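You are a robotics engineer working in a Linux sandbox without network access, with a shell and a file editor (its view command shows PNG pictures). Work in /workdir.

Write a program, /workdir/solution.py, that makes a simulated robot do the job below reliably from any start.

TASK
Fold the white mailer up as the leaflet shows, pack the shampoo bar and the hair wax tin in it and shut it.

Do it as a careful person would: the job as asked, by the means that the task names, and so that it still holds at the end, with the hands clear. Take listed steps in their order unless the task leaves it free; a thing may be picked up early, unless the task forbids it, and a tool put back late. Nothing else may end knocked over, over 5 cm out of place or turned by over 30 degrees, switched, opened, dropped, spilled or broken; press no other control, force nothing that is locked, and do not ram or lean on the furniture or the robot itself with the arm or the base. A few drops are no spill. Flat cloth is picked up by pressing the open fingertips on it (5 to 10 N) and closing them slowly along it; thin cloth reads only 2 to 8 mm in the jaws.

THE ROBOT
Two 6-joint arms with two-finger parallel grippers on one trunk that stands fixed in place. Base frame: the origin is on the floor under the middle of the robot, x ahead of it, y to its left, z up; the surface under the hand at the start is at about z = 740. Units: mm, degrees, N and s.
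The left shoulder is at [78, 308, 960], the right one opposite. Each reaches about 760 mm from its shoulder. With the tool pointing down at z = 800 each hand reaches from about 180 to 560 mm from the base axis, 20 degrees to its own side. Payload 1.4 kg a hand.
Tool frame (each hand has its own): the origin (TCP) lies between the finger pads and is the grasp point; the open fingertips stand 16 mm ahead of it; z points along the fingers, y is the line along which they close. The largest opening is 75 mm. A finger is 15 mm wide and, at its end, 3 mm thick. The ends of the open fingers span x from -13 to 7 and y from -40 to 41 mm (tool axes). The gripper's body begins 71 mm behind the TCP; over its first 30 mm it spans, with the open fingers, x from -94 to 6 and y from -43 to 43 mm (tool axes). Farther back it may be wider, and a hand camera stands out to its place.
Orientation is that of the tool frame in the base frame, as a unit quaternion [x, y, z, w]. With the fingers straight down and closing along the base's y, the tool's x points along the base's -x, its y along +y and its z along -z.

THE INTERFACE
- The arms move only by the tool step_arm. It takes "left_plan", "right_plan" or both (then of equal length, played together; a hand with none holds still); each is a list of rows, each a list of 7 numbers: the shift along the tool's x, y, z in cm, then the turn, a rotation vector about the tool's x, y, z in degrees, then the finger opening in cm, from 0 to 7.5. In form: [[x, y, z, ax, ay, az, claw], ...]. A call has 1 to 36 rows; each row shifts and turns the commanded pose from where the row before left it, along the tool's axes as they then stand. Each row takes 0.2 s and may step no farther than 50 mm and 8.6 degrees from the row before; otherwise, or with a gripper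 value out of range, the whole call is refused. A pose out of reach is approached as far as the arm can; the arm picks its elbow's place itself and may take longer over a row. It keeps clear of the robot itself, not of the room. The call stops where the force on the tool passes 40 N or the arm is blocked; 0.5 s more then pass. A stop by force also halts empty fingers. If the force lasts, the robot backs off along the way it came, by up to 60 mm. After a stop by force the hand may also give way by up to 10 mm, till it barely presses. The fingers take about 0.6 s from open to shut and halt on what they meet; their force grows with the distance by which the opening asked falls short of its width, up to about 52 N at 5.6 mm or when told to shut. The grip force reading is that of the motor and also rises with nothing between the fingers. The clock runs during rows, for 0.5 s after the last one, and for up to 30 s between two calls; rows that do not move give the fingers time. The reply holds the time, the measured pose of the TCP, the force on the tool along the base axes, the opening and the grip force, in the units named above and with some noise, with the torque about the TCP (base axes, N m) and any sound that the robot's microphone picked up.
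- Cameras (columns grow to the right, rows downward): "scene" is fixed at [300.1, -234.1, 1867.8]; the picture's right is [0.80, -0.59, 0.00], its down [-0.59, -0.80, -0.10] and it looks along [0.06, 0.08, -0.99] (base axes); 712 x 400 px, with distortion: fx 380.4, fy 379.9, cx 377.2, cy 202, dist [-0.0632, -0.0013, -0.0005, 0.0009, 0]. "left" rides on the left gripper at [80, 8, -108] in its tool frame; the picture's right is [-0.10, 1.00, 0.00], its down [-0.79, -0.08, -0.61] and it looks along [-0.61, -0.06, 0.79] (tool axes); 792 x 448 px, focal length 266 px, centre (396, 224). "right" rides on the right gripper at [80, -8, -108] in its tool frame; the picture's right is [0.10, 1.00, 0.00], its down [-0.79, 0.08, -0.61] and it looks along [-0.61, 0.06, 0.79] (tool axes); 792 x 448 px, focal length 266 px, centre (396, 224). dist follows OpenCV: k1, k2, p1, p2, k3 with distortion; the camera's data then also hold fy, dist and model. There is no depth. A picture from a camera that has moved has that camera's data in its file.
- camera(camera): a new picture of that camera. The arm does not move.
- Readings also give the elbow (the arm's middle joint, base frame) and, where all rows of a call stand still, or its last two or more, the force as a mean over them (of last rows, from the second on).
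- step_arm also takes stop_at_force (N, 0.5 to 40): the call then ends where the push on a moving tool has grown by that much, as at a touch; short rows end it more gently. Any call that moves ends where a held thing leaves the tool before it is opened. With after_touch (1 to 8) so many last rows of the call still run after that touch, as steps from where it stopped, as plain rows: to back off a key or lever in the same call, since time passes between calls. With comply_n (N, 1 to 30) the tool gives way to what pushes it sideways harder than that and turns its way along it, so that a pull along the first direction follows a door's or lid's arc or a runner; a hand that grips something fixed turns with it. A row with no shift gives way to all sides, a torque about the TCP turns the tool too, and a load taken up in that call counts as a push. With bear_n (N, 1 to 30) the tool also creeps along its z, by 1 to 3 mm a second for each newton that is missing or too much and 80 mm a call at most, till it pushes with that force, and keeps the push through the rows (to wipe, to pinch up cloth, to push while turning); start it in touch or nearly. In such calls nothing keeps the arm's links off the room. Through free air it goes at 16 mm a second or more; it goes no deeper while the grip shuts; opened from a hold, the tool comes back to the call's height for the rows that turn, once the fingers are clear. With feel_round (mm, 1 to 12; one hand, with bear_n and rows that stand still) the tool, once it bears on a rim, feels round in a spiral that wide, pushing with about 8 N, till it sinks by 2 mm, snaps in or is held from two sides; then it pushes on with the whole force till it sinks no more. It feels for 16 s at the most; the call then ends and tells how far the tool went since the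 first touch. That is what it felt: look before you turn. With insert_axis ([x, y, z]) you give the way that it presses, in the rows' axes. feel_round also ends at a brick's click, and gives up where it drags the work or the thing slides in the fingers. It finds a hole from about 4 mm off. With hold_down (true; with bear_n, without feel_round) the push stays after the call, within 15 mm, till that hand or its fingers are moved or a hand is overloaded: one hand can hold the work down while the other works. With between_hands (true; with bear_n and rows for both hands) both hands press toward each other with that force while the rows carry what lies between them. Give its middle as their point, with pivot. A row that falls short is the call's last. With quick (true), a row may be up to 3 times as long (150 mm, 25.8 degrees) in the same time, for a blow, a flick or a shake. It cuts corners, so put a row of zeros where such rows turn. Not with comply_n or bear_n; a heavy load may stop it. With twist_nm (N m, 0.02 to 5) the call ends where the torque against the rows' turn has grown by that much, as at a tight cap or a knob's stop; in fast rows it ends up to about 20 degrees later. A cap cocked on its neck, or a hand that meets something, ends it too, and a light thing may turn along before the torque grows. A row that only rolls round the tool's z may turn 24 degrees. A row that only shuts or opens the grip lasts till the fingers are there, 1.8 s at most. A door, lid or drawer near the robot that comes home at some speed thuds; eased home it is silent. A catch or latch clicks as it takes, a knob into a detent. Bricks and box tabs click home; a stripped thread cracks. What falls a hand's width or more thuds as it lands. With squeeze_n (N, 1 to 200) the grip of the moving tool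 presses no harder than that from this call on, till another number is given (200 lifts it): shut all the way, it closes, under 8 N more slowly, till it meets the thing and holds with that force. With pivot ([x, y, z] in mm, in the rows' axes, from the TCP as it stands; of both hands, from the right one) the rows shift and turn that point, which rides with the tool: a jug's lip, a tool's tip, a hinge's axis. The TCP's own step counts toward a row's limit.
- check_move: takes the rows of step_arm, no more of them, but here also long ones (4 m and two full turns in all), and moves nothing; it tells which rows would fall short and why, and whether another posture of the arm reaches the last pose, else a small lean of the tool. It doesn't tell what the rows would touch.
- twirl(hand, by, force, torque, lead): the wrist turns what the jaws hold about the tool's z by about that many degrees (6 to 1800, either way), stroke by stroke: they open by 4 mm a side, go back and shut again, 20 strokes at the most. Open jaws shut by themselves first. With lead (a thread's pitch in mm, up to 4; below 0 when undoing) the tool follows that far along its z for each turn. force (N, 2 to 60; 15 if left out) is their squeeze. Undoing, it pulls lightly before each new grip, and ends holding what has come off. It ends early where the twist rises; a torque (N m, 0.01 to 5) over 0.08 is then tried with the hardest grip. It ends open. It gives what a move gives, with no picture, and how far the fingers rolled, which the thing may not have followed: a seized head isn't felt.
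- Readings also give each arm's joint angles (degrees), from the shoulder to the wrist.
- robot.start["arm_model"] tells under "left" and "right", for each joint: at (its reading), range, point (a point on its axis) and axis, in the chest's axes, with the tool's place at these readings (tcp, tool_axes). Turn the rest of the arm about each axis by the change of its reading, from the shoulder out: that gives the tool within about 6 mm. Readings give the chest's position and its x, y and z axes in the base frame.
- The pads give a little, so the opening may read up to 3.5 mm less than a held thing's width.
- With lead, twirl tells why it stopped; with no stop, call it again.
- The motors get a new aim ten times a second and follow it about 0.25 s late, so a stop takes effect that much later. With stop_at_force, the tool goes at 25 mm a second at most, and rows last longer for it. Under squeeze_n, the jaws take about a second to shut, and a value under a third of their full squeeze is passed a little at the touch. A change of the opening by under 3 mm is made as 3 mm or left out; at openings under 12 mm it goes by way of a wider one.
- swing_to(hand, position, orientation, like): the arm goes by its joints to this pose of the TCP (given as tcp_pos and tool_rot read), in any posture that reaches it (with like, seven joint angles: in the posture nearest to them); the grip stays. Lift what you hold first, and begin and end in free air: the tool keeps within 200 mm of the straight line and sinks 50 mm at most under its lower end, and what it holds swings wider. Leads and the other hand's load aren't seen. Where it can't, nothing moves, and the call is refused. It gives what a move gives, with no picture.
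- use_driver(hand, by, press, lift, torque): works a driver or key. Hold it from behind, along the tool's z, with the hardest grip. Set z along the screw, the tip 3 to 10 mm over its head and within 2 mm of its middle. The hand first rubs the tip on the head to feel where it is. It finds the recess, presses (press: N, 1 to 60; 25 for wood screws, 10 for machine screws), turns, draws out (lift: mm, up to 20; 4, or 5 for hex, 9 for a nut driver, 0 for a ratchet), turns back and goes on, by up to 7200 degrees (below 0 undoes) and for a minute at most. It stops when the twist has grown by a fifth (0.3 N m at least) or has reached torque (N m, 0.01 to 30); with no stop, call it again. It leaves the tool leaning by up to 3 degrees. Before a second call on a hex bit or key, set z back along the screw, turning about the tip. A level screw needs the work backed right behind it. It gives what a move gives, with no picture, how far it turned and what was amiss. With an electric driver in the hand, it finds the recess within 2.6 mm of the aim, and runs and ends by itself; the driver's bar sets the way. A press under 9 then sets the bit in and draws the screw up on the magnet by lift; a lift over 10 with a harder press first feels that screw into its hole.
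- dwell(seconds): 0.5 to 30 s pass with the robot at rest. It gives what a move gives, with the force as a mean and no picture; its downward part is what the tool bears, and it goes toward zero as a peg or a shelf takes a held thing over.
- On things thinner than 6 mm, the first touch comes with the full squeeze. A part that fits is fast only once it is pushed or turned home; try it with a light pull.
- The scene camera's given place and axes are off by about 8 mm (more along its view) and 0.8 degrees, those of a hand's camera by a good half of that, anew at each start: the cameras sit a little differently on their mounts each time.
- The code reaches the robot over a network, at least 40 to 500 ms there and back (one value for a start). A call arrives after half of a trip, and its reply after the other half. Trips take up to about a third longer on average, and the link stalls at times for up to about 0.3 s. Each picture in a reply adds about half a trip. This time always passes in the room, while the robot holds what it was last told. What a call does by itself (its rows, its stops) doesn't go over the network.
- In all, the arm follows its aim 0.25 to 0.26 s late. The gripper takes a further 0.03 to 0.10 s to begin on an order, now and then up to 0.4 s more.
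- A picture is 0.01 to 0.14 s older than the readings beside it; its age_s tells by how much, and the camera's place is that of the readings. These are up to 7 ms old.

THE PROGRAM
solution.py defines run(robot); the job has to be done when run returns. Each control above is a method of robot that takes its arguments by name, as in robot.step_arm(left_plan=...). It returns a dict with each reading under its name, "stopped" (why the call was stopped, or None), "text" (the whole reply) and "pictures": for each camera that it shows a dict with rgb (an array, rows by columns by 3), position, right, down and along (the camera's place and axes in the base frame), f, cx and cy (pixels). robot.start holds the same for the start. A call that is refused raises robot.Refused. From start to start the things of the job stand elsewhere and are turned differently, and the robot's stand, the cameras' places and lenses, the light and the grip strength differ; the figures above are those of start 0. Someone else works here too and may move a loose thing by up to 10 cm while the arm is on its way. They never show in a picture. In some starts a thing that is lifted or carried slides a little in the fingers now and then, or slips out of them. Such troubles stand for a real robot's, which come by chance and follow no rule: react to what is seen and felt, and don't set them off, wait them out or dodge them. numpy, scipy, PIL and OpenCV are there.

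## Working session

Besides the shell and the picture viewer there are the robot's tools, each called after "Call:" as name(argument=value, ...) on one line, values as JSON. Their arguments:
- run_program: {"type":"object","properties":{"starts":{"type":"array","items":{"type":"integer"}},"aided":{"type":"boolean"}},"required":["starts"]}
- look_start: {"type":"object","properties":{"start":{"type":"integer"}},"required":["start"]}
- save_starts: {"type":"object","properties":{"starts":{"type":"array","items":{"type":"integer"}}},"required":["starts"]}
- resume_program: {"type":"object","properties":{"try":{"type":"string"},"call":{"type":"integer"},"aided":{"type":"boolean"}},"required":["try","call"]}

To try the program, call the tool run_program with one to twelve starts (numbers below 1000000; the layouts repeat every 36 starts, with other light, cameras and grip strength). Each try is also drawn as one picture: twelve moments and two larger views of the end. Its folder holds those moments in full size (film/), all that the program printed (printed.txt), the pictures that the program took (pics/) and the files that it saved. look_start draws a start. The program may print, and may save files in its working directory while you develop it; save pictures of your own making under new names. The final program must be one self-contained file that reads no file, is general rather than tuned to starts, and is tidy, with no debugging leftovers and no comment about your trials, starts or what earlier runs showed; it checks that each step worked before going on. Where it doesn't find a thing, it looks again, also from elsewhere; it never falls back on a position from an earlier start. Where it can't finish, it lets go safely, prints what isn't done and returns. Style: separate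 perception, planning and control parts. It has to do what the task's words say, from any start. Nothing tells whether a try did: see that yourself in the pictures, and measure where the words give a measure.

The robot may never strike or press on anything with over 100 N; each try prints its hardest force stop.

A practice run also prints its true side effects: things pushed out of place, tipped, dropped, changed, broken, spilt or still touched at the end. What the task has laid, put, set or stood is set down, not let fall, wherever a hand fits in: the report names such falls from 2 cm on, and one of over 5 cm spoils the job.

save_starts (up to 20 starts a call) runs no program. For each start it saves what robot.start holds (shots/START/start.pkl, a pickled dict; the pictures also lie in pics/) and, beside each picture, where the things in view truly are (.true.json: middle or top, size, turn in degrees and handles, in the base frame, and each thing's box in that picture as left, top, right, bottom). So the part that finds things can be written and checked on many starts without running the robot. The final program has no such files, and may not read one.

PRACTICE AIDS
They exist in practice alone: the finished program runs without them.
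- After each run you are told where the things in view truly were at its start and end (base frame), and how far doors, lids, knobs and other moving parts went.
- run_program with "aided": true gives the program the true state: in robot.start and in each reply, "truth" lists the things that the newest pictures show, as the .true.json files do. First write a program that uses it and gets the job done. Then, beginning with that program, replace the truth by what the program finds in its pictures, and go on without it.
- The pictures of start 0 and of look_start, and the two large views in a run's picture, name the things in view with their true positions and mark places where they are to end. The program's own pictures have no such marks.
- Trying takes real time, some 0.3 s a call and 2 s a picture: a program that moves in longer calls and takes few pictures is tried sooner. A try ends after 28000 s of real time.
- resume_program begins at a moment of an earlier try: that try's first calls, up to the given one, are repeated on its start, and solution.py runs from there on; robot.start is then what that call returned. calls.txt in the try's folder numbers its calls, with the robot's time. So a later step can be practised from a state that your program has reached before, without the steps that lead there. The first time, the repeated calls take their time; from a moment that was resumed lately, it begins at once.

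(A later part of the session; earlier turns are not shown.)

```bash
cd /workdir; cat dev/d_control.py dev/e_job.py
```

```text
# ---------------------------------------------------------------- control

class Arm:
    """One arm's command, and what has been learnt about how its soft, sticky joints follow it."""
    STIFFNESS = 1000 * np.array([80, 80, 80, 11, 11.5, 10])
    CENTRE = np.array([350.0, 0.0, 800.0])
    FRICTION, SAG = slice(6, 12), slice(12, 18)
    SAG_SIGMA = np.radians(0.15)

    def __init__(self, chain):
        self.chain = chain
        self.x = np.r_[np.zeros(6), np.radians([0.25] * 6), np.zeros(6)]
        self.P = np.diag(np.r_[np.zeros(6), np.radians([0.07] * 6), [self.SAG_SIGMA] * 6] ** 2)
        self.command = self.q = self.way = self.aim = None

    def start_over(self, reading, aim):
        """Takes the place where the hand stands as its command, which is then known only roughly."""
        self.command, self.q, self.way, self.aim = reading.pose, reading.q, np.zeros(6), aim
        spread = np.linalg.inv(self.lever(reading.pose)) @ self.chain.jacobian(reading.q) * np.radians(0.45)
        self.P[:6] = self.P[:, :6] = 0
        self.P[:6, :6] = spread @ spread.T

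    def lever(self, pose):
        """How a small shift and turn about CENTRE moves a pose."""
        A = np.eye(6)
        A[:3, 3:] = np.cross(np.eye(3), pose[:3, 3] - self.CENTRE).T
        return A

    def command_for(self, pose, q, way, load):
        """What to ask of the joints so that they come to a pose, moving the given way and under a load."""
        lead = way * self.x[self.FRICTION] - self.x[self.SAG] + self.chain.jacobian(q).T @ load / self.STIFFNESS
        return self.chain.forward(q + lead) @ inv(self.chain.forward(q)) @ pose

    def advance(self, aim, command, q, way):
        keep = np.exp(-np.degrees(np.abs(q - self.q).max()) / 40)
        self.x[self.SAG] *= keep
        self.P[self.SAG] *= keep
        self.P[:, self.SAG] *= keep
        self.P[self.SAG, self.SAG] += (1 - keep ** 2) * self.SAG_SIGMA ** 2 * np.eye(6)
        self.aim, self.command, self.q, self.way = aim, command, q, way

    def learn(self, reading):
        """Learns from where the free hand has come to rest."""
        J = self.chain.jacobian(reading.q)
        H = np.hstack([self.lever(reading.pose), -J * self.way, J])
        off = np.r_[reading.pose[:3, 3] - self.command[:3, 3], logr(reading.pose[:3, :3] @ self.command[:3, :3].T)]
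        residual = off - H @ self.x
        noise = np.radians(0.08 + 0.15 * (1 - np.abs(self.way)))
        S = H @ self.P @ H.T + (J * noise ** 2) @ J.T + np.diag([0.02] * 3 + [1e-6] * 3)
        if residual @ np.linalg.solve(S, residual) > 60:
            return
        gain = self.P @ H.T @ np.linalg.inv(S)
        self.x += gain @ residual
        self.P -= gain @ H @ self.P
        R = rotv(self.x[3:6])
        self.command = hom(R, self.x[:3] + self.CENTRE - R @ self.CENTRE) @ self.command
        self.x[:6] = 0


class Rig:
    """The arms and cameras, moved and read in true poses."""
    clicked = False

    def __init__(self, robot):
        self.robot = robot
        self.chains = {h: Chain(robot.start, h) for h in HANDS}
        self.belief = Belief(self.chains)
        self.arms = {h: Arm(self.chains[h]) for h in HANDS}
        self.clicked = False
        self.take(robot.start)
        for hand in HANDS:
            self.arms[hand].start_over(self.readings[hand], Aim(self.tool(hand), self.readings[hand].opening))

    def take(self, reply):
        self.readings = {h: Reading(reply, h) for h in HANDS}
        self.clicked |= 'heard: click' in reply.get('text', '')

    def tool(self, hand):
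        """Where the hand is."""
        return self.belief.tool(hand, self.readings[hand].pose, self.readings[hand].q)

    def aim(self, hand):
        return self.arms[hand].aim

    def look(self, camera):
        return View(camera, self.robot.camera(camera=camera)['pictures'][camera], self.readings)

    def wait(self, seconds):
        self.take(self.robot.dwell(seconds=seconds))

    def next_row(self, hand, last, aim):
        """The row that leads on to an aim, and the state after it: aim, command, joint angles, their way."""
        _, command, q, way = last
        pose, q_new, _ = self.belief.reading_for(hand, aim.pose, q)
        way = np.clip(way + np.degrees(q_new - q) / 0.1, -1, 1)
        D = inv(command) @ self.arms[hand].command_for(pose, q_new, way, aim.load)
        spin = logr(D[:3, :3])
        spin *= min(1, np.radians(8.5) / (np.linalg.norm(spin) + 1e-12))
        shift = D[:3, 3] * min(1, 49 / (np.linalg.norm(D[:3, 3]) + 1e-12))
        row = [float(v) for v in (*shift / 10, *np.degrees(spin), np.clip(aim.opening, 0, 75) / 10)]
        return row, (aim, command @ hom(rotv(spin), shift), q_new, way)

    def rows(self, paths, step, swing):
        """Cuts paths of equal length into short steps: for each hand a list of rows with the states after them."""
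        rows = {h: [(None, (a.aim, a.command, a.q, a.way))] for h, a in self.arms.items() if h in paths}
        for goals in zip(*paths.values()):
            legs = {h: (rows[h][-1][1][0], goal) for h, goal in zip(paths, goals)}
            n = 1
            for begin, goal in legs.values():
                far, turned = apart(begin.pose, goal.pose)
                n = max(n, far / step, turned / swing, np.abs(goal.load - begin.load)[:3].max() / 1.5)
            n = int(np.ceil(n))
            for h, (begin, goal) in legs.items():
                for i in range(n):
                    rows[h].append(self.next_row(h, rows[h][-1][1], begin.toward(goal, (i + 1) / n)))
        return {h: r[1:] for h, r in rows.items()}

    def play(self, paths, step=20.0, swing=6.0, rest=0, free=False, **options):
        """Takes the hands through lists of aims of equal length; tells whether they got through."""
        rows = self.rows(paths, step, swing)
        for r in rows.values():
            r += [([0.0] * 6 + r[-1][0][6:], r[-1][1])] * (rest + free)
        for i in range(0, len(next(iter(rows.values()))), 36):
            part = {h: r[i:i + 36] for h, r in rows.items()}
            reply = self.robot.step_arm(**{h + '_plan': [row for row, _ in r] for h, r in part.items()}, **options)
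            self.take(reply)
            for h, r in part.items():
                self.arms[h].advance(*r[-1][1])
            if reply['stopped'] or 'short' in reply['text']:
                for h in rows:
                    self.arms[h].start_over(self.readings[h], Aim(self.tool(h), self.aim(h).opening))
                return False
        if free:
            for h in rows:
                self.arms[h].learn(self.readings[h])
        return True

    def move(self, hand, *aims, **options):
        return self.play({hand: aims}, **options)

    def place(self, hand, *aims, within=1.0, **options):
        """Moves a free hand, and corrects it till its fingertips are that near (mm) to the last aim."""
        through = self.move(hand, *aims, free=True, **options)
        for _ in range(3):
            if not through or np.linalg.norm(apply(self.tool(hand), TIP) - apply(aims[-1].pose, TIP)) < within:
                break
            self.arms[hand].q = self.readings[hand].q
            through = self.move(hand, aims[-1], free=True)
        return through

    def compliance(self, hand, direction, tip=TIP):
        """How far (mm) a point of the hand gives for each newton along a direction."""
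        wrench = self.aim(hand).pushing(direction, tip).load
        torques = self.chains[hand].jacobian(self.arms[hand].q).T @ wrench
        return torques @ (torques / Arm.STIFFNESS)


class Bench:
    """Handling of the mailer, in its own frame."""

    def __init__(self, rig):
        self.rig, self.belief = rig, rig.belief

    def frame(self):
        x, y, _, _, _, yaw = self.belief.x[Belief.BOX]
        return level_pose(x, y, np.degrees(yaw))

    def axis(self, direction):
        """The level axis of the mailer that is nearest to a direction of the base frame."""
        local = self.frame()[:3, :3].T @ direction
        return max((X, -X, Y, -Y), key=lambda a: a @ local)

    def aim(self, hand):
        return self.rig.aim(hand).within(inv(self.frame()))

    def tip(self, hand, tip=TIP):
        return apply(inv(self.frame()) @ self.rig.tool(hand), tip)

    def move(self, hand, *aims, **options):
        return self.rig.move(hand, *[a.within(self.frame()) for a in aims], **options)

    def place(self, hand, *aims, **options):
        return self.rig.place(hand, *[a.within(self.frame()) for a in aims], **options)

    def park(self, *hands):
        self.rig.play({h: [Aim(hom(frame(-UP, -X), [330, SIDE[h] * 340, 920]), self.rig.aim(h).opening)]
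                       for h in hands}, step=40, swing=8, free=True)

    def hold(self, hand, R, point, *via, force=20.0):
        """Presses the shut fingers on the floor panel."""
        touch = tip_at(R, [*point, CARD])
        self.place(hand, *via, touch.shifted(12 * UP))
        self.move(hand, touch.pushing(-3 * UP), touch.pushing(-force * UP), step=4)

    def let_go(self, hand, *via):
        eased = self.aim(hand).backed(0)
        self.move(hand, eased, eased.shifted(12 * UP), step=6)
        self.move(hand, *via, free=True)

    def bend(self, hand, stroke, first, peak, moment, first_moment=0.0):
        """Pushes a panel round till the fingertip tells that it is at the peak; returns that angle and the moment."""
        self.move(hand, *stroke.aims(first, peak, first_moment, moment), step=8)
        for _ in range(6):
            angle = stroke.angle_at(self.tip(hand))
            if angle > peak - 1.5 or moment > 15 * stroke.radius:
                break
            push = self.frame()[:3, :3] @ panel_axes(stroke.panel, stroke.state(peak))[1]
            force = 0.8 * np.radians(peak - angle) * stroke.radius / self.rig.compliance(hand, push)
            moment += np.clip(force, 0.5, 2.5) * stroke.radius
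            self.move(hand, stroke.aim(peak, moment))
        return stroke.angle_at(self.tip(hand)), moment

    def drag(self, goal, on_table):
        """Slides the flat blank toward a goal with two fingertips; tells whether any grip would do it."""
        now = self.frame()
        done, hand, grip = plan_drag(self.rig.chains, now, goal, on_table)
        if done <= 0:
            return False
        self.place(hand, grip.shifted(70 * UP), grip.shifted(12 * UP), step=30, within=3)
        pressed = grip.pushing(-7 * UP)
        self.move(hand, grip.pushing(-2 * UP), pressed, step=4)
        held = inv(self.rig.tool(hand)) @ now
        path = [pressed.within(blank_between(now, goal, u)) for u in np.linspace(0, done, 13)[1:]]
        self.rig.move(hand, *path, step=10, swing=4)
        T = self.rig.tool(hand) @ held
        self.belief.place_box(T[0, 3], T[1, 3], np.degrees(np.arctan2(T[1, 0], T[0, 0])), 8, 4)
        self.let_go(hand, grip.shifted(90 * UP))
        self.park(hand)
        return True


# ---------------------------------------------------------------- the job

class Job(Bench):
    UPRIGHT = 86.0

    def prise(self, hand, panel, edge, offset, bends, R, top, push):
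        """Lifts a flat edge by friction against one finger, so far that the crease keeps a little of the bend."""
        out = np.array([*PANELS[panel][2], 0.0])
        end = list(bends)[-1]
        point = out * edge + np.abs(np.cross(out, UP)) * offset - UP * CARD / 2
        hinge = Stroke(panel, 1, offset, None, {}).hinge
        tip = finger_tip(R, 70, out)
        at = tip_at(R, on_panel(end, point, {}), 70, tip)
        self.place(hand, at.shifted(12 * out + 50 * UP), at.shifted(7 * out + 10 * UP))
        self.glance(hand)
        path = [at.shifted(6 * out + UP), at.shifted(6 * out).pushing(-3 * UP, tip),
                at.pushing(-2 * out - 3 * UP, tip), at.pushing(-push * out - 2 * UP, tip)]
        self.move(hand, *path, step=3)
        path = []
        for angle in np.linspace(0, top, 9)[1:]:
            strain = min(angle / 18, 1)
            state = {panel: angle, **{name: strain * most for name, most in bends.items()}}
            place = on_panel(end, point, state)
            chord = unit(place - hinge)
            aim = tip_at(rotv(0.7 * logr(panel_poses(state)[end][:3, :3])) @ R, place, 70, tip)
            path.append(aim.pushing(-push * chord + 2.0 * strain * unit(UP - chord * chord[2]), tip))
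        self.move(hand, *path, step=6); show(self.rig, hand, tip, 'prised')
        self.move(hand, *path[-2::-1], at.shifted(4 * UP), at.shifted(20 * out + 15 * UP), step=10)

    def get_under(self, hand, stroke, edge, deeper=0):
        """Slides the shut fingers under a raised edge."""
        out = np.array([*PANELS[stroke.panel][2], 0.0])
        under = tip_at(stroke.axes(0), [*stroke.point[:2], 1.5])
        before = edge - stroke.point @ out
        self.place(hand, under.shifted((before + 30) * out + 30 * UP), under.shifted((before + 12) * out + 6 * UP))
        self.move(hand, under.shifted((before + 8) * out), under.shifted(-deeper * out), step=4)

    def set_upright(self, hand, stroke, angle, moment):
        """Bends a wall past upright, a little more each time, till it springs back to upright."""
        peak = 112.0
        for _ in range(5):
            reached, moment = self.bend(hand, stroke, angle, peak, moment); show(self.rig, hand, TIP, 'peak %.0f reached %.0f M %.0f' % (peak, reached, moment))
            angle = max(0.45 * reached + 8, 68)
            self.move(hand, *stroke.aims(peak, angle, moment, 0), step=10)
            rest = self.see_angle(stroke.panel, 0.6 * reached)
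            if rest > self.UPRIGHT - 2.5:
                return True
            peak = min(reached + (self.UPRIGHT - rest) / (rest / reached + 0.1), 152)
        return False

    def raise_back(self):
        near = self.axis(-X)
        pusher, holder = ('right', 'left') if self.axis(-Y) @ Y > 0 else ('left', 'right')
        R = hand_axes(Y, 52, near)
        self.hold(holder, R, (0, -25), tip_at(R, [0, -70, 70]), force=22)
        self.prise(pusher, 'back', 265.7, 0, {'lid': 12, 'tuck': 4}, hand_axes(-Y, 7, near), 30, 4.5)
        self.see_angle('back', 3)
        self.checkpoint()
        axes = lambda angle: hand_axes(-Y, np.interp(angle, [30, 75, 110], [46, 55, 48]), near)
        far = Stroke('back', 206, 0, axes, {})
        self.get_under(pusher, far, 265.7)
        self.move(pusher, *far.aims(2, 20, 0, 300), *far.aims(20, 108, 300, 300), step=12); show(self.rig, pusher, TIP, 'far')
        self.move(pusher, *far.aims(108, 74, 300, 0), step=15)
        stroke = Stroke('back', 50, 0, axes, {})
        self.belief.expect(3, back=74)
        self.move(pusher, stroke.aim(74), step=12); show(self.rig, pusher, TIP, 'slid')
        self.checkpoint()
        self.set_upright(pusher, stroke, 74, 130)
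        self.move(pusher, self.aim(pusher).shifted(60 * Y))
        self.let_go(holder, tip_at(R, [0, -70, 70]))

    def raise_front(self):
        near = self.axis(-X)
        holder, pusher = ('right', 'left') if self.axis(-Y) @ Y > 0 else ('left', 'right')
        angles = self.belief.angles()
        up, normal = panel_axes('tuck', angles)
        R = frame(-up * np.cos(0.4) - near * np.sin(0.4), near)
        grip = tip_at(R, on_panel('tuck', [0, 243, 0], angles), 30)
        self.place(holder, grip.backed(60).shifted(60 * Y), grip.backed(45), grip, within=2)
        self.move(holder, grip.opened(0), squeeze_n=15, rest=4); show(self.rig, holder, TIP, 'pinch')
        tipped = [grip.opened(0).within(about(-X, a, [0, 53, 0])) for a in (10, 20, 30)]
        self.move(holder, *tipped, step=10); show(self.rig, holder, TIP, 'tipped')
        stroke = Stroke('front', 44, 20 * near[0], lambda angle: hand_axes(Y, np.interp(angle, [90, 130], [48, 57]), near), {})
        self.glance(pusher)
        self.get_under(pusher, stroke, 112); show(self.rig, pusher, TIP, 'under')
        self.move(holder, *tipped[1::-1], grip.opened(0), step=10)
        self.move(holder, grip, rest=2)
        self.glance(pusher)
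        R, x = turn(X, 8) @ hand_axes(-near, 25, near), 20 * near[0]
        over = [tip_at(hand_axes(-near, 40, near), [x, y, 235]) for y in (70, 0)] + [tip_at(R, [x, 8, 70])]
        self.hold(holder, R, (x, 22), grip.backed(35), *over, force=24)
        self.glance(holder, pusher, loose=(4, 2))
        self.checkpoint()
        self.move(pusher, *stroke.aims(20, 70, 280, 250), step=8); show(self.rig, pusher, TIP, 'mid')
        self.set_upright(pusher, stroke, 70, 150)
        self.move(pusher, self.aim(pusher).shifted(-50 * Y + 30 * UP))
        self.let_go(holder, over[-1])

    def turn_to(self, hand, goal):
        """Takes the front wall between the fingers and slides the mailer to a pose."""
        now, angles = self.frame(), self.belief.angles()
        s = -SIDE[hand]
        grip = tip_at(turn(X, 90 - angles['front']) @ hand_axes(-s * X, 25, s * X), on_panel('front', [s * 20, -90, 0], angles), 30)
        self.place(hand, grip.backed(45), grip, step=30, within=2)
        self.move(hand, grip.opened(0), squeeze_n=25, rest=4)
        held = inv(self.rig.tool(hand)) @ now
        self.rig.move(hand, *[grip.opened(0).within(blend(now, goal, u)) for u in np.linspace(0, 1, 9)[1:]], step=12, swing=5)
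        T = self.rig.tool(hand) @ held
        self.belief.place_box(T[0, 3], T[1, 3], np.degrees(np.arctan2(T[1, 0], T[0, 0])), 3, 2)
        self.move(hand, self.aim(hand).opened(30), rest=2)
        self.move(hand, self.aim(hand).backed(60), free=True)

    def fold_ear(self, hand, ear, out, peak=156):
        angles = self.belief.angles()
        end = np.sign(PANELS[ear][3][0][1])
        first, last = np.array([(53, -8, 90), (58, -45, 82)] if end > 0 else [(45, -5, 20), (45, 20, 20)])
        axes = lambda angle: from_side(out, *(first + (last - first) * np.interp(angle, [20, 140], [0, 1])))
        stroke = Stroke(ear, 28, end * (51.5 + (9 if end > 0 else 16)), axes, angles)
        ready = stroke.aim(angles[ear]).shifted(end * 12 * Y)
        self.place(hand, ready.shifted(40 * out + 75 * UP), ready.shifted(20 * out + 5 * UP), ready, step=30, within=2)
        self.move(hand, *stroke.aims(angles[ear], 20, 0, 35), *stroke.aims(20, 70, 35, 45), step=8); show(self.rig, hand, TIP, 'ear70')
        reached, moment = self.bend(hand, stroke, 70, peak, 45, 45); show(self.rig, hand, TIP, 'reached %.0f M %.0f' % (reached, moment))
        self.rig.wait(7)
        self.move(hand, *stroke.aims(peak, 100, moment, 0), step=10)
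        away = self.aim(hand).backed(0)
        self.belief.expect(5, **{ear: 90})
        self.move(hand, away.shifted(25 * out), away.shifted(60 * out + 10 * UP), free=True)
        self.see_angle(ear, 90)

    def nudge_back(self, hand, out):
        """Pushes the back wall upright by the lid's wing."""
        angles = self.belief.angles()
        R = from_side(out, 53, 0, 90)
        at = lambda back: tip_at(R, on_panel('wingR' if out[0] > 0 else 'wingL', 105 * out + 165 * Y - 5 * UP, {**angles, 'back': back}))
        first = at(angles['back'] - 8)
        self.move(hand, first.shifted(60 * out), first, at(94), at(80), step=10); show(self.rig, hand, TIP, 'nudged')
        self.move(hand, at(76), at(76).shifted(60 * out), at(95).shifted(70 * out), free=True)
        self.see_angle('back', 84)

    def line_up_ears(self, hand, out):
        """Nearly closes the fingers on both ears of a side, which sets them in line."""
        grip = tip_at(hand_axes(Y, 38, -Y), 80 * out + 12 * Y + 13 * UP)
        wide = grip.shifted(-8 * out).opened(50)
        self.place(hand, wide.backed(45).shifted(60 * UP), wide.backed(45).shifted(15 * UP), wide, step=30, within=2)
        self.move(hand, grip.opened(20), grip.opened(4), rest=2); show(self.rig, hand, TIP, 'straddled')
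        self.release(hand)

    def lean_lid(self, hand, out):
        """Bends the lid back a little, out of the hands' way."""
        R = from_side(out, 60, -65)
        at = lambda lid: tip_at(R, on_panel('lid', 30 * out + 190 * Y + 5 * UP, {'back': 88, 'lid': lid}))
        self.move(hand, at(25), at(0), at(-20), at(-42), rest=12); show(self.rig, hand, TIP, 'leant')
        self.move(hand, at(0), at(0).shifted(110 * out - 30 * Y), free=True)
        self.see_angle('lid', -14)

    def raise_side(self, hand, holder, tag, out):
        axes = lambda angle: turn(Y, out[0] * np.interp(angle, [20, 90], [55, 40])) @ hand_axes(Y, np.interp(angle, [20, 90], [0, 34]), -Y)
        far = Stroke('outer' + tag, 110, -15, axes, {})
        pressed = self.aim(holder)
        tipped = lambda angle: pressed.backed(0).pushing(-2 * UP).within(about(-out[0] * Y, angle, -83 * out))
        self.move(holder, tipped(0), tipped(8), step=8); show(self.rig, holder, TIP, 'tipped')
        self.glance(hand)
        self.get_under(hand, far, 209.8); show(self.rig, hand, TIP, 'under')
        self.move(holder, tipped(0), pressed, step=8); show(self.rig, holder, TIP, 'down')
        self.glance(hand)
        self.move(hand, *far.aims(5, 20, 0, 150), *far.aims(20, 93, 150, 130), step=12); show(self.rig, hand, TIP, 'raised')

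    def roll_over(self, hand, tag, out):
        outer, top, inner = (name + tag for name in ('outer', 'top', 'inner'))
        axes = lambda lean: turn(Y, out[0] * lean) @ hand_axes(Y, 34, -Y)

        def rolled(angle, anchored=1.0, radius=32, moment=130):
            bent = min(angle - 8, 92)
            state = {outer: 90, top: bent, inner: angle - bent}
            point = on_panel(inner, out * (151.1 + radius) - CARD / 2 * UP, state)
            lean = min(0.47 * (180 - angle), 57)
            opening = (84.7 - point @ out) / np.cos(np.radians(lean)) if angle > 60 else 62
            aim = tip_at(axes(lean), point, opening, finger_tip(axes(lean), opening, -out))
            force = panel_axes(inner, state)[1] * moment / np.interp(angle, [90, 100], [radius + 7, radius])
            lacking = 190 - np.cross(point - 83.2 * out, force) @ np.cross(out, UP)
            aim = aim.pushing(force - anchored * out * max(lacking / 30, 4))
            aim.state = state
            return aim

        def pinching(lean):
            tip = finger_tip(axes(lean), self.rig.readings[hand].opening, out)
            return tip_at(axes(lean), 84.7 * out + 32 * UP, 0, tip).pushing(-3 * out)

        def see(tag):
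            R, w = self.aim(hand).pose[:3, :3], self.rig.readings[hand].opening
            show(self.rig, hand, finger_tip(R, w, -out), tag + ' o' + str(self.tip(hand, finger_tip(R, w, out))))

        self.move(hand, rolled(16, 0, 36, 60), rolled(30, 0), rolled(45, 0), rolled(60, 0), rolled(60), step=8); see('anchored')
        self.move(hand, *[rolled(a) for a in range(65, 161, 5)], step=6); see('rolled')
        self.checkpoint()
        self.rig.clicked = False
        for _ in range(6):
            self.move(hand, pinching(-3), pinching(7), squeeze_n=18, swing=2, rest=1); see('rocked')
            if self.rig.readings[hand].opening < 11.5:
                break
        self.belief.expect(3, **{outer: 90, top: 90, inner: 90})
        shut = tip_at(axes(0), 80 * out + 32 * UP)
        for squeeze, push in ((7, 13), (13, 24)):
            self.move(hand, shut, squeeze_n=squeeze, rest=2)
            self.move(hand, shut.pushing(-push * UP), rest=1); see('dragged')
            if self.rig.clicked:
                break
        self.release(hand, 65)
        return self.rig.clicked

    def press_wall(self, hand, out, force=10):
        """Presses a fingertip on top of a finished side wall."""
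        touch = tip_at(turn(Y, out[0] * 30) @ hand_axes(Y, 30, -Y), 79 * out - 5 * Y + 64 * UP)
        self.place(hand, touch.backed(30), touch.shifted(8 * UP), within=1.5)
        self.move(hand, touch.pushing(-3 * UP), touch.pushing(-force * UP), step=4); show(self.rig, hand, TIP, 'pressed')
        return touch

    def take_front(self, hand):
        """Takes the front wall between the fingers, near the hand's own end of it, and presses it down upright."""
        s, angles = -SIDE[hand], self.belief.angles()
        upright = tip_at(hand_axes(-s * X, 28, s * X), [s * 44, -51.5, 33], 30)
        grip = upright.within(about(X, 90 - angles['front'], np.array([0, -51.5, CARD / 2])))
        self.place(hand, grip.backed(40).shifted(30 * UP), grip.backed(40), grip, step=30, within=2)
        self.move(hand, grip.opened(0), squeeze_n=30, rest=4)
        self.move(hand, upright.opened(0), upright.opened(0).pushing(-22 * UP)); show(self.rig, hand, TIP, 'front')
        self.belief.expect(2, front=90)

    def release(self, hand, back=45):
        eased = self.aim(hand).backed(0)
        self.move(hand, eased, eased.opened(30), rest=2)
        self.move(hand, eased.opened(30).backed(back), eased.opened(30).backed(back).shifted(40 * UP), free=True)

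    def fold_side(self, hand, first):
        holder = HANDS[hand == 'left']
        tag, out = hand[0].upper(), -SIDE[hand] * X
        self.take_front(holder)
        self.glance(hand)
        for ear in ('backear', 'frontear'):
            self.fold_ear(hand, ear + tag, out)
        if first:
            self.nudge_back(hand, out)
            self.lean_lid(hand, out)
        self.line_up_ears(hand, out)
        self.checkpoint()
        self.raise_side(hand, holder, tag, out)
        self.checkpoint()
        self.roll_over(hand, tag, out)
        touch = self.press_wall(hand, out)
        self.let_go(hand, touch.backed(70))
        self.release(holder)
        self.checkpoint()

    def fold_sides(self):
        self.fold_side('left', True)
        self.fold_side('right', False)
```

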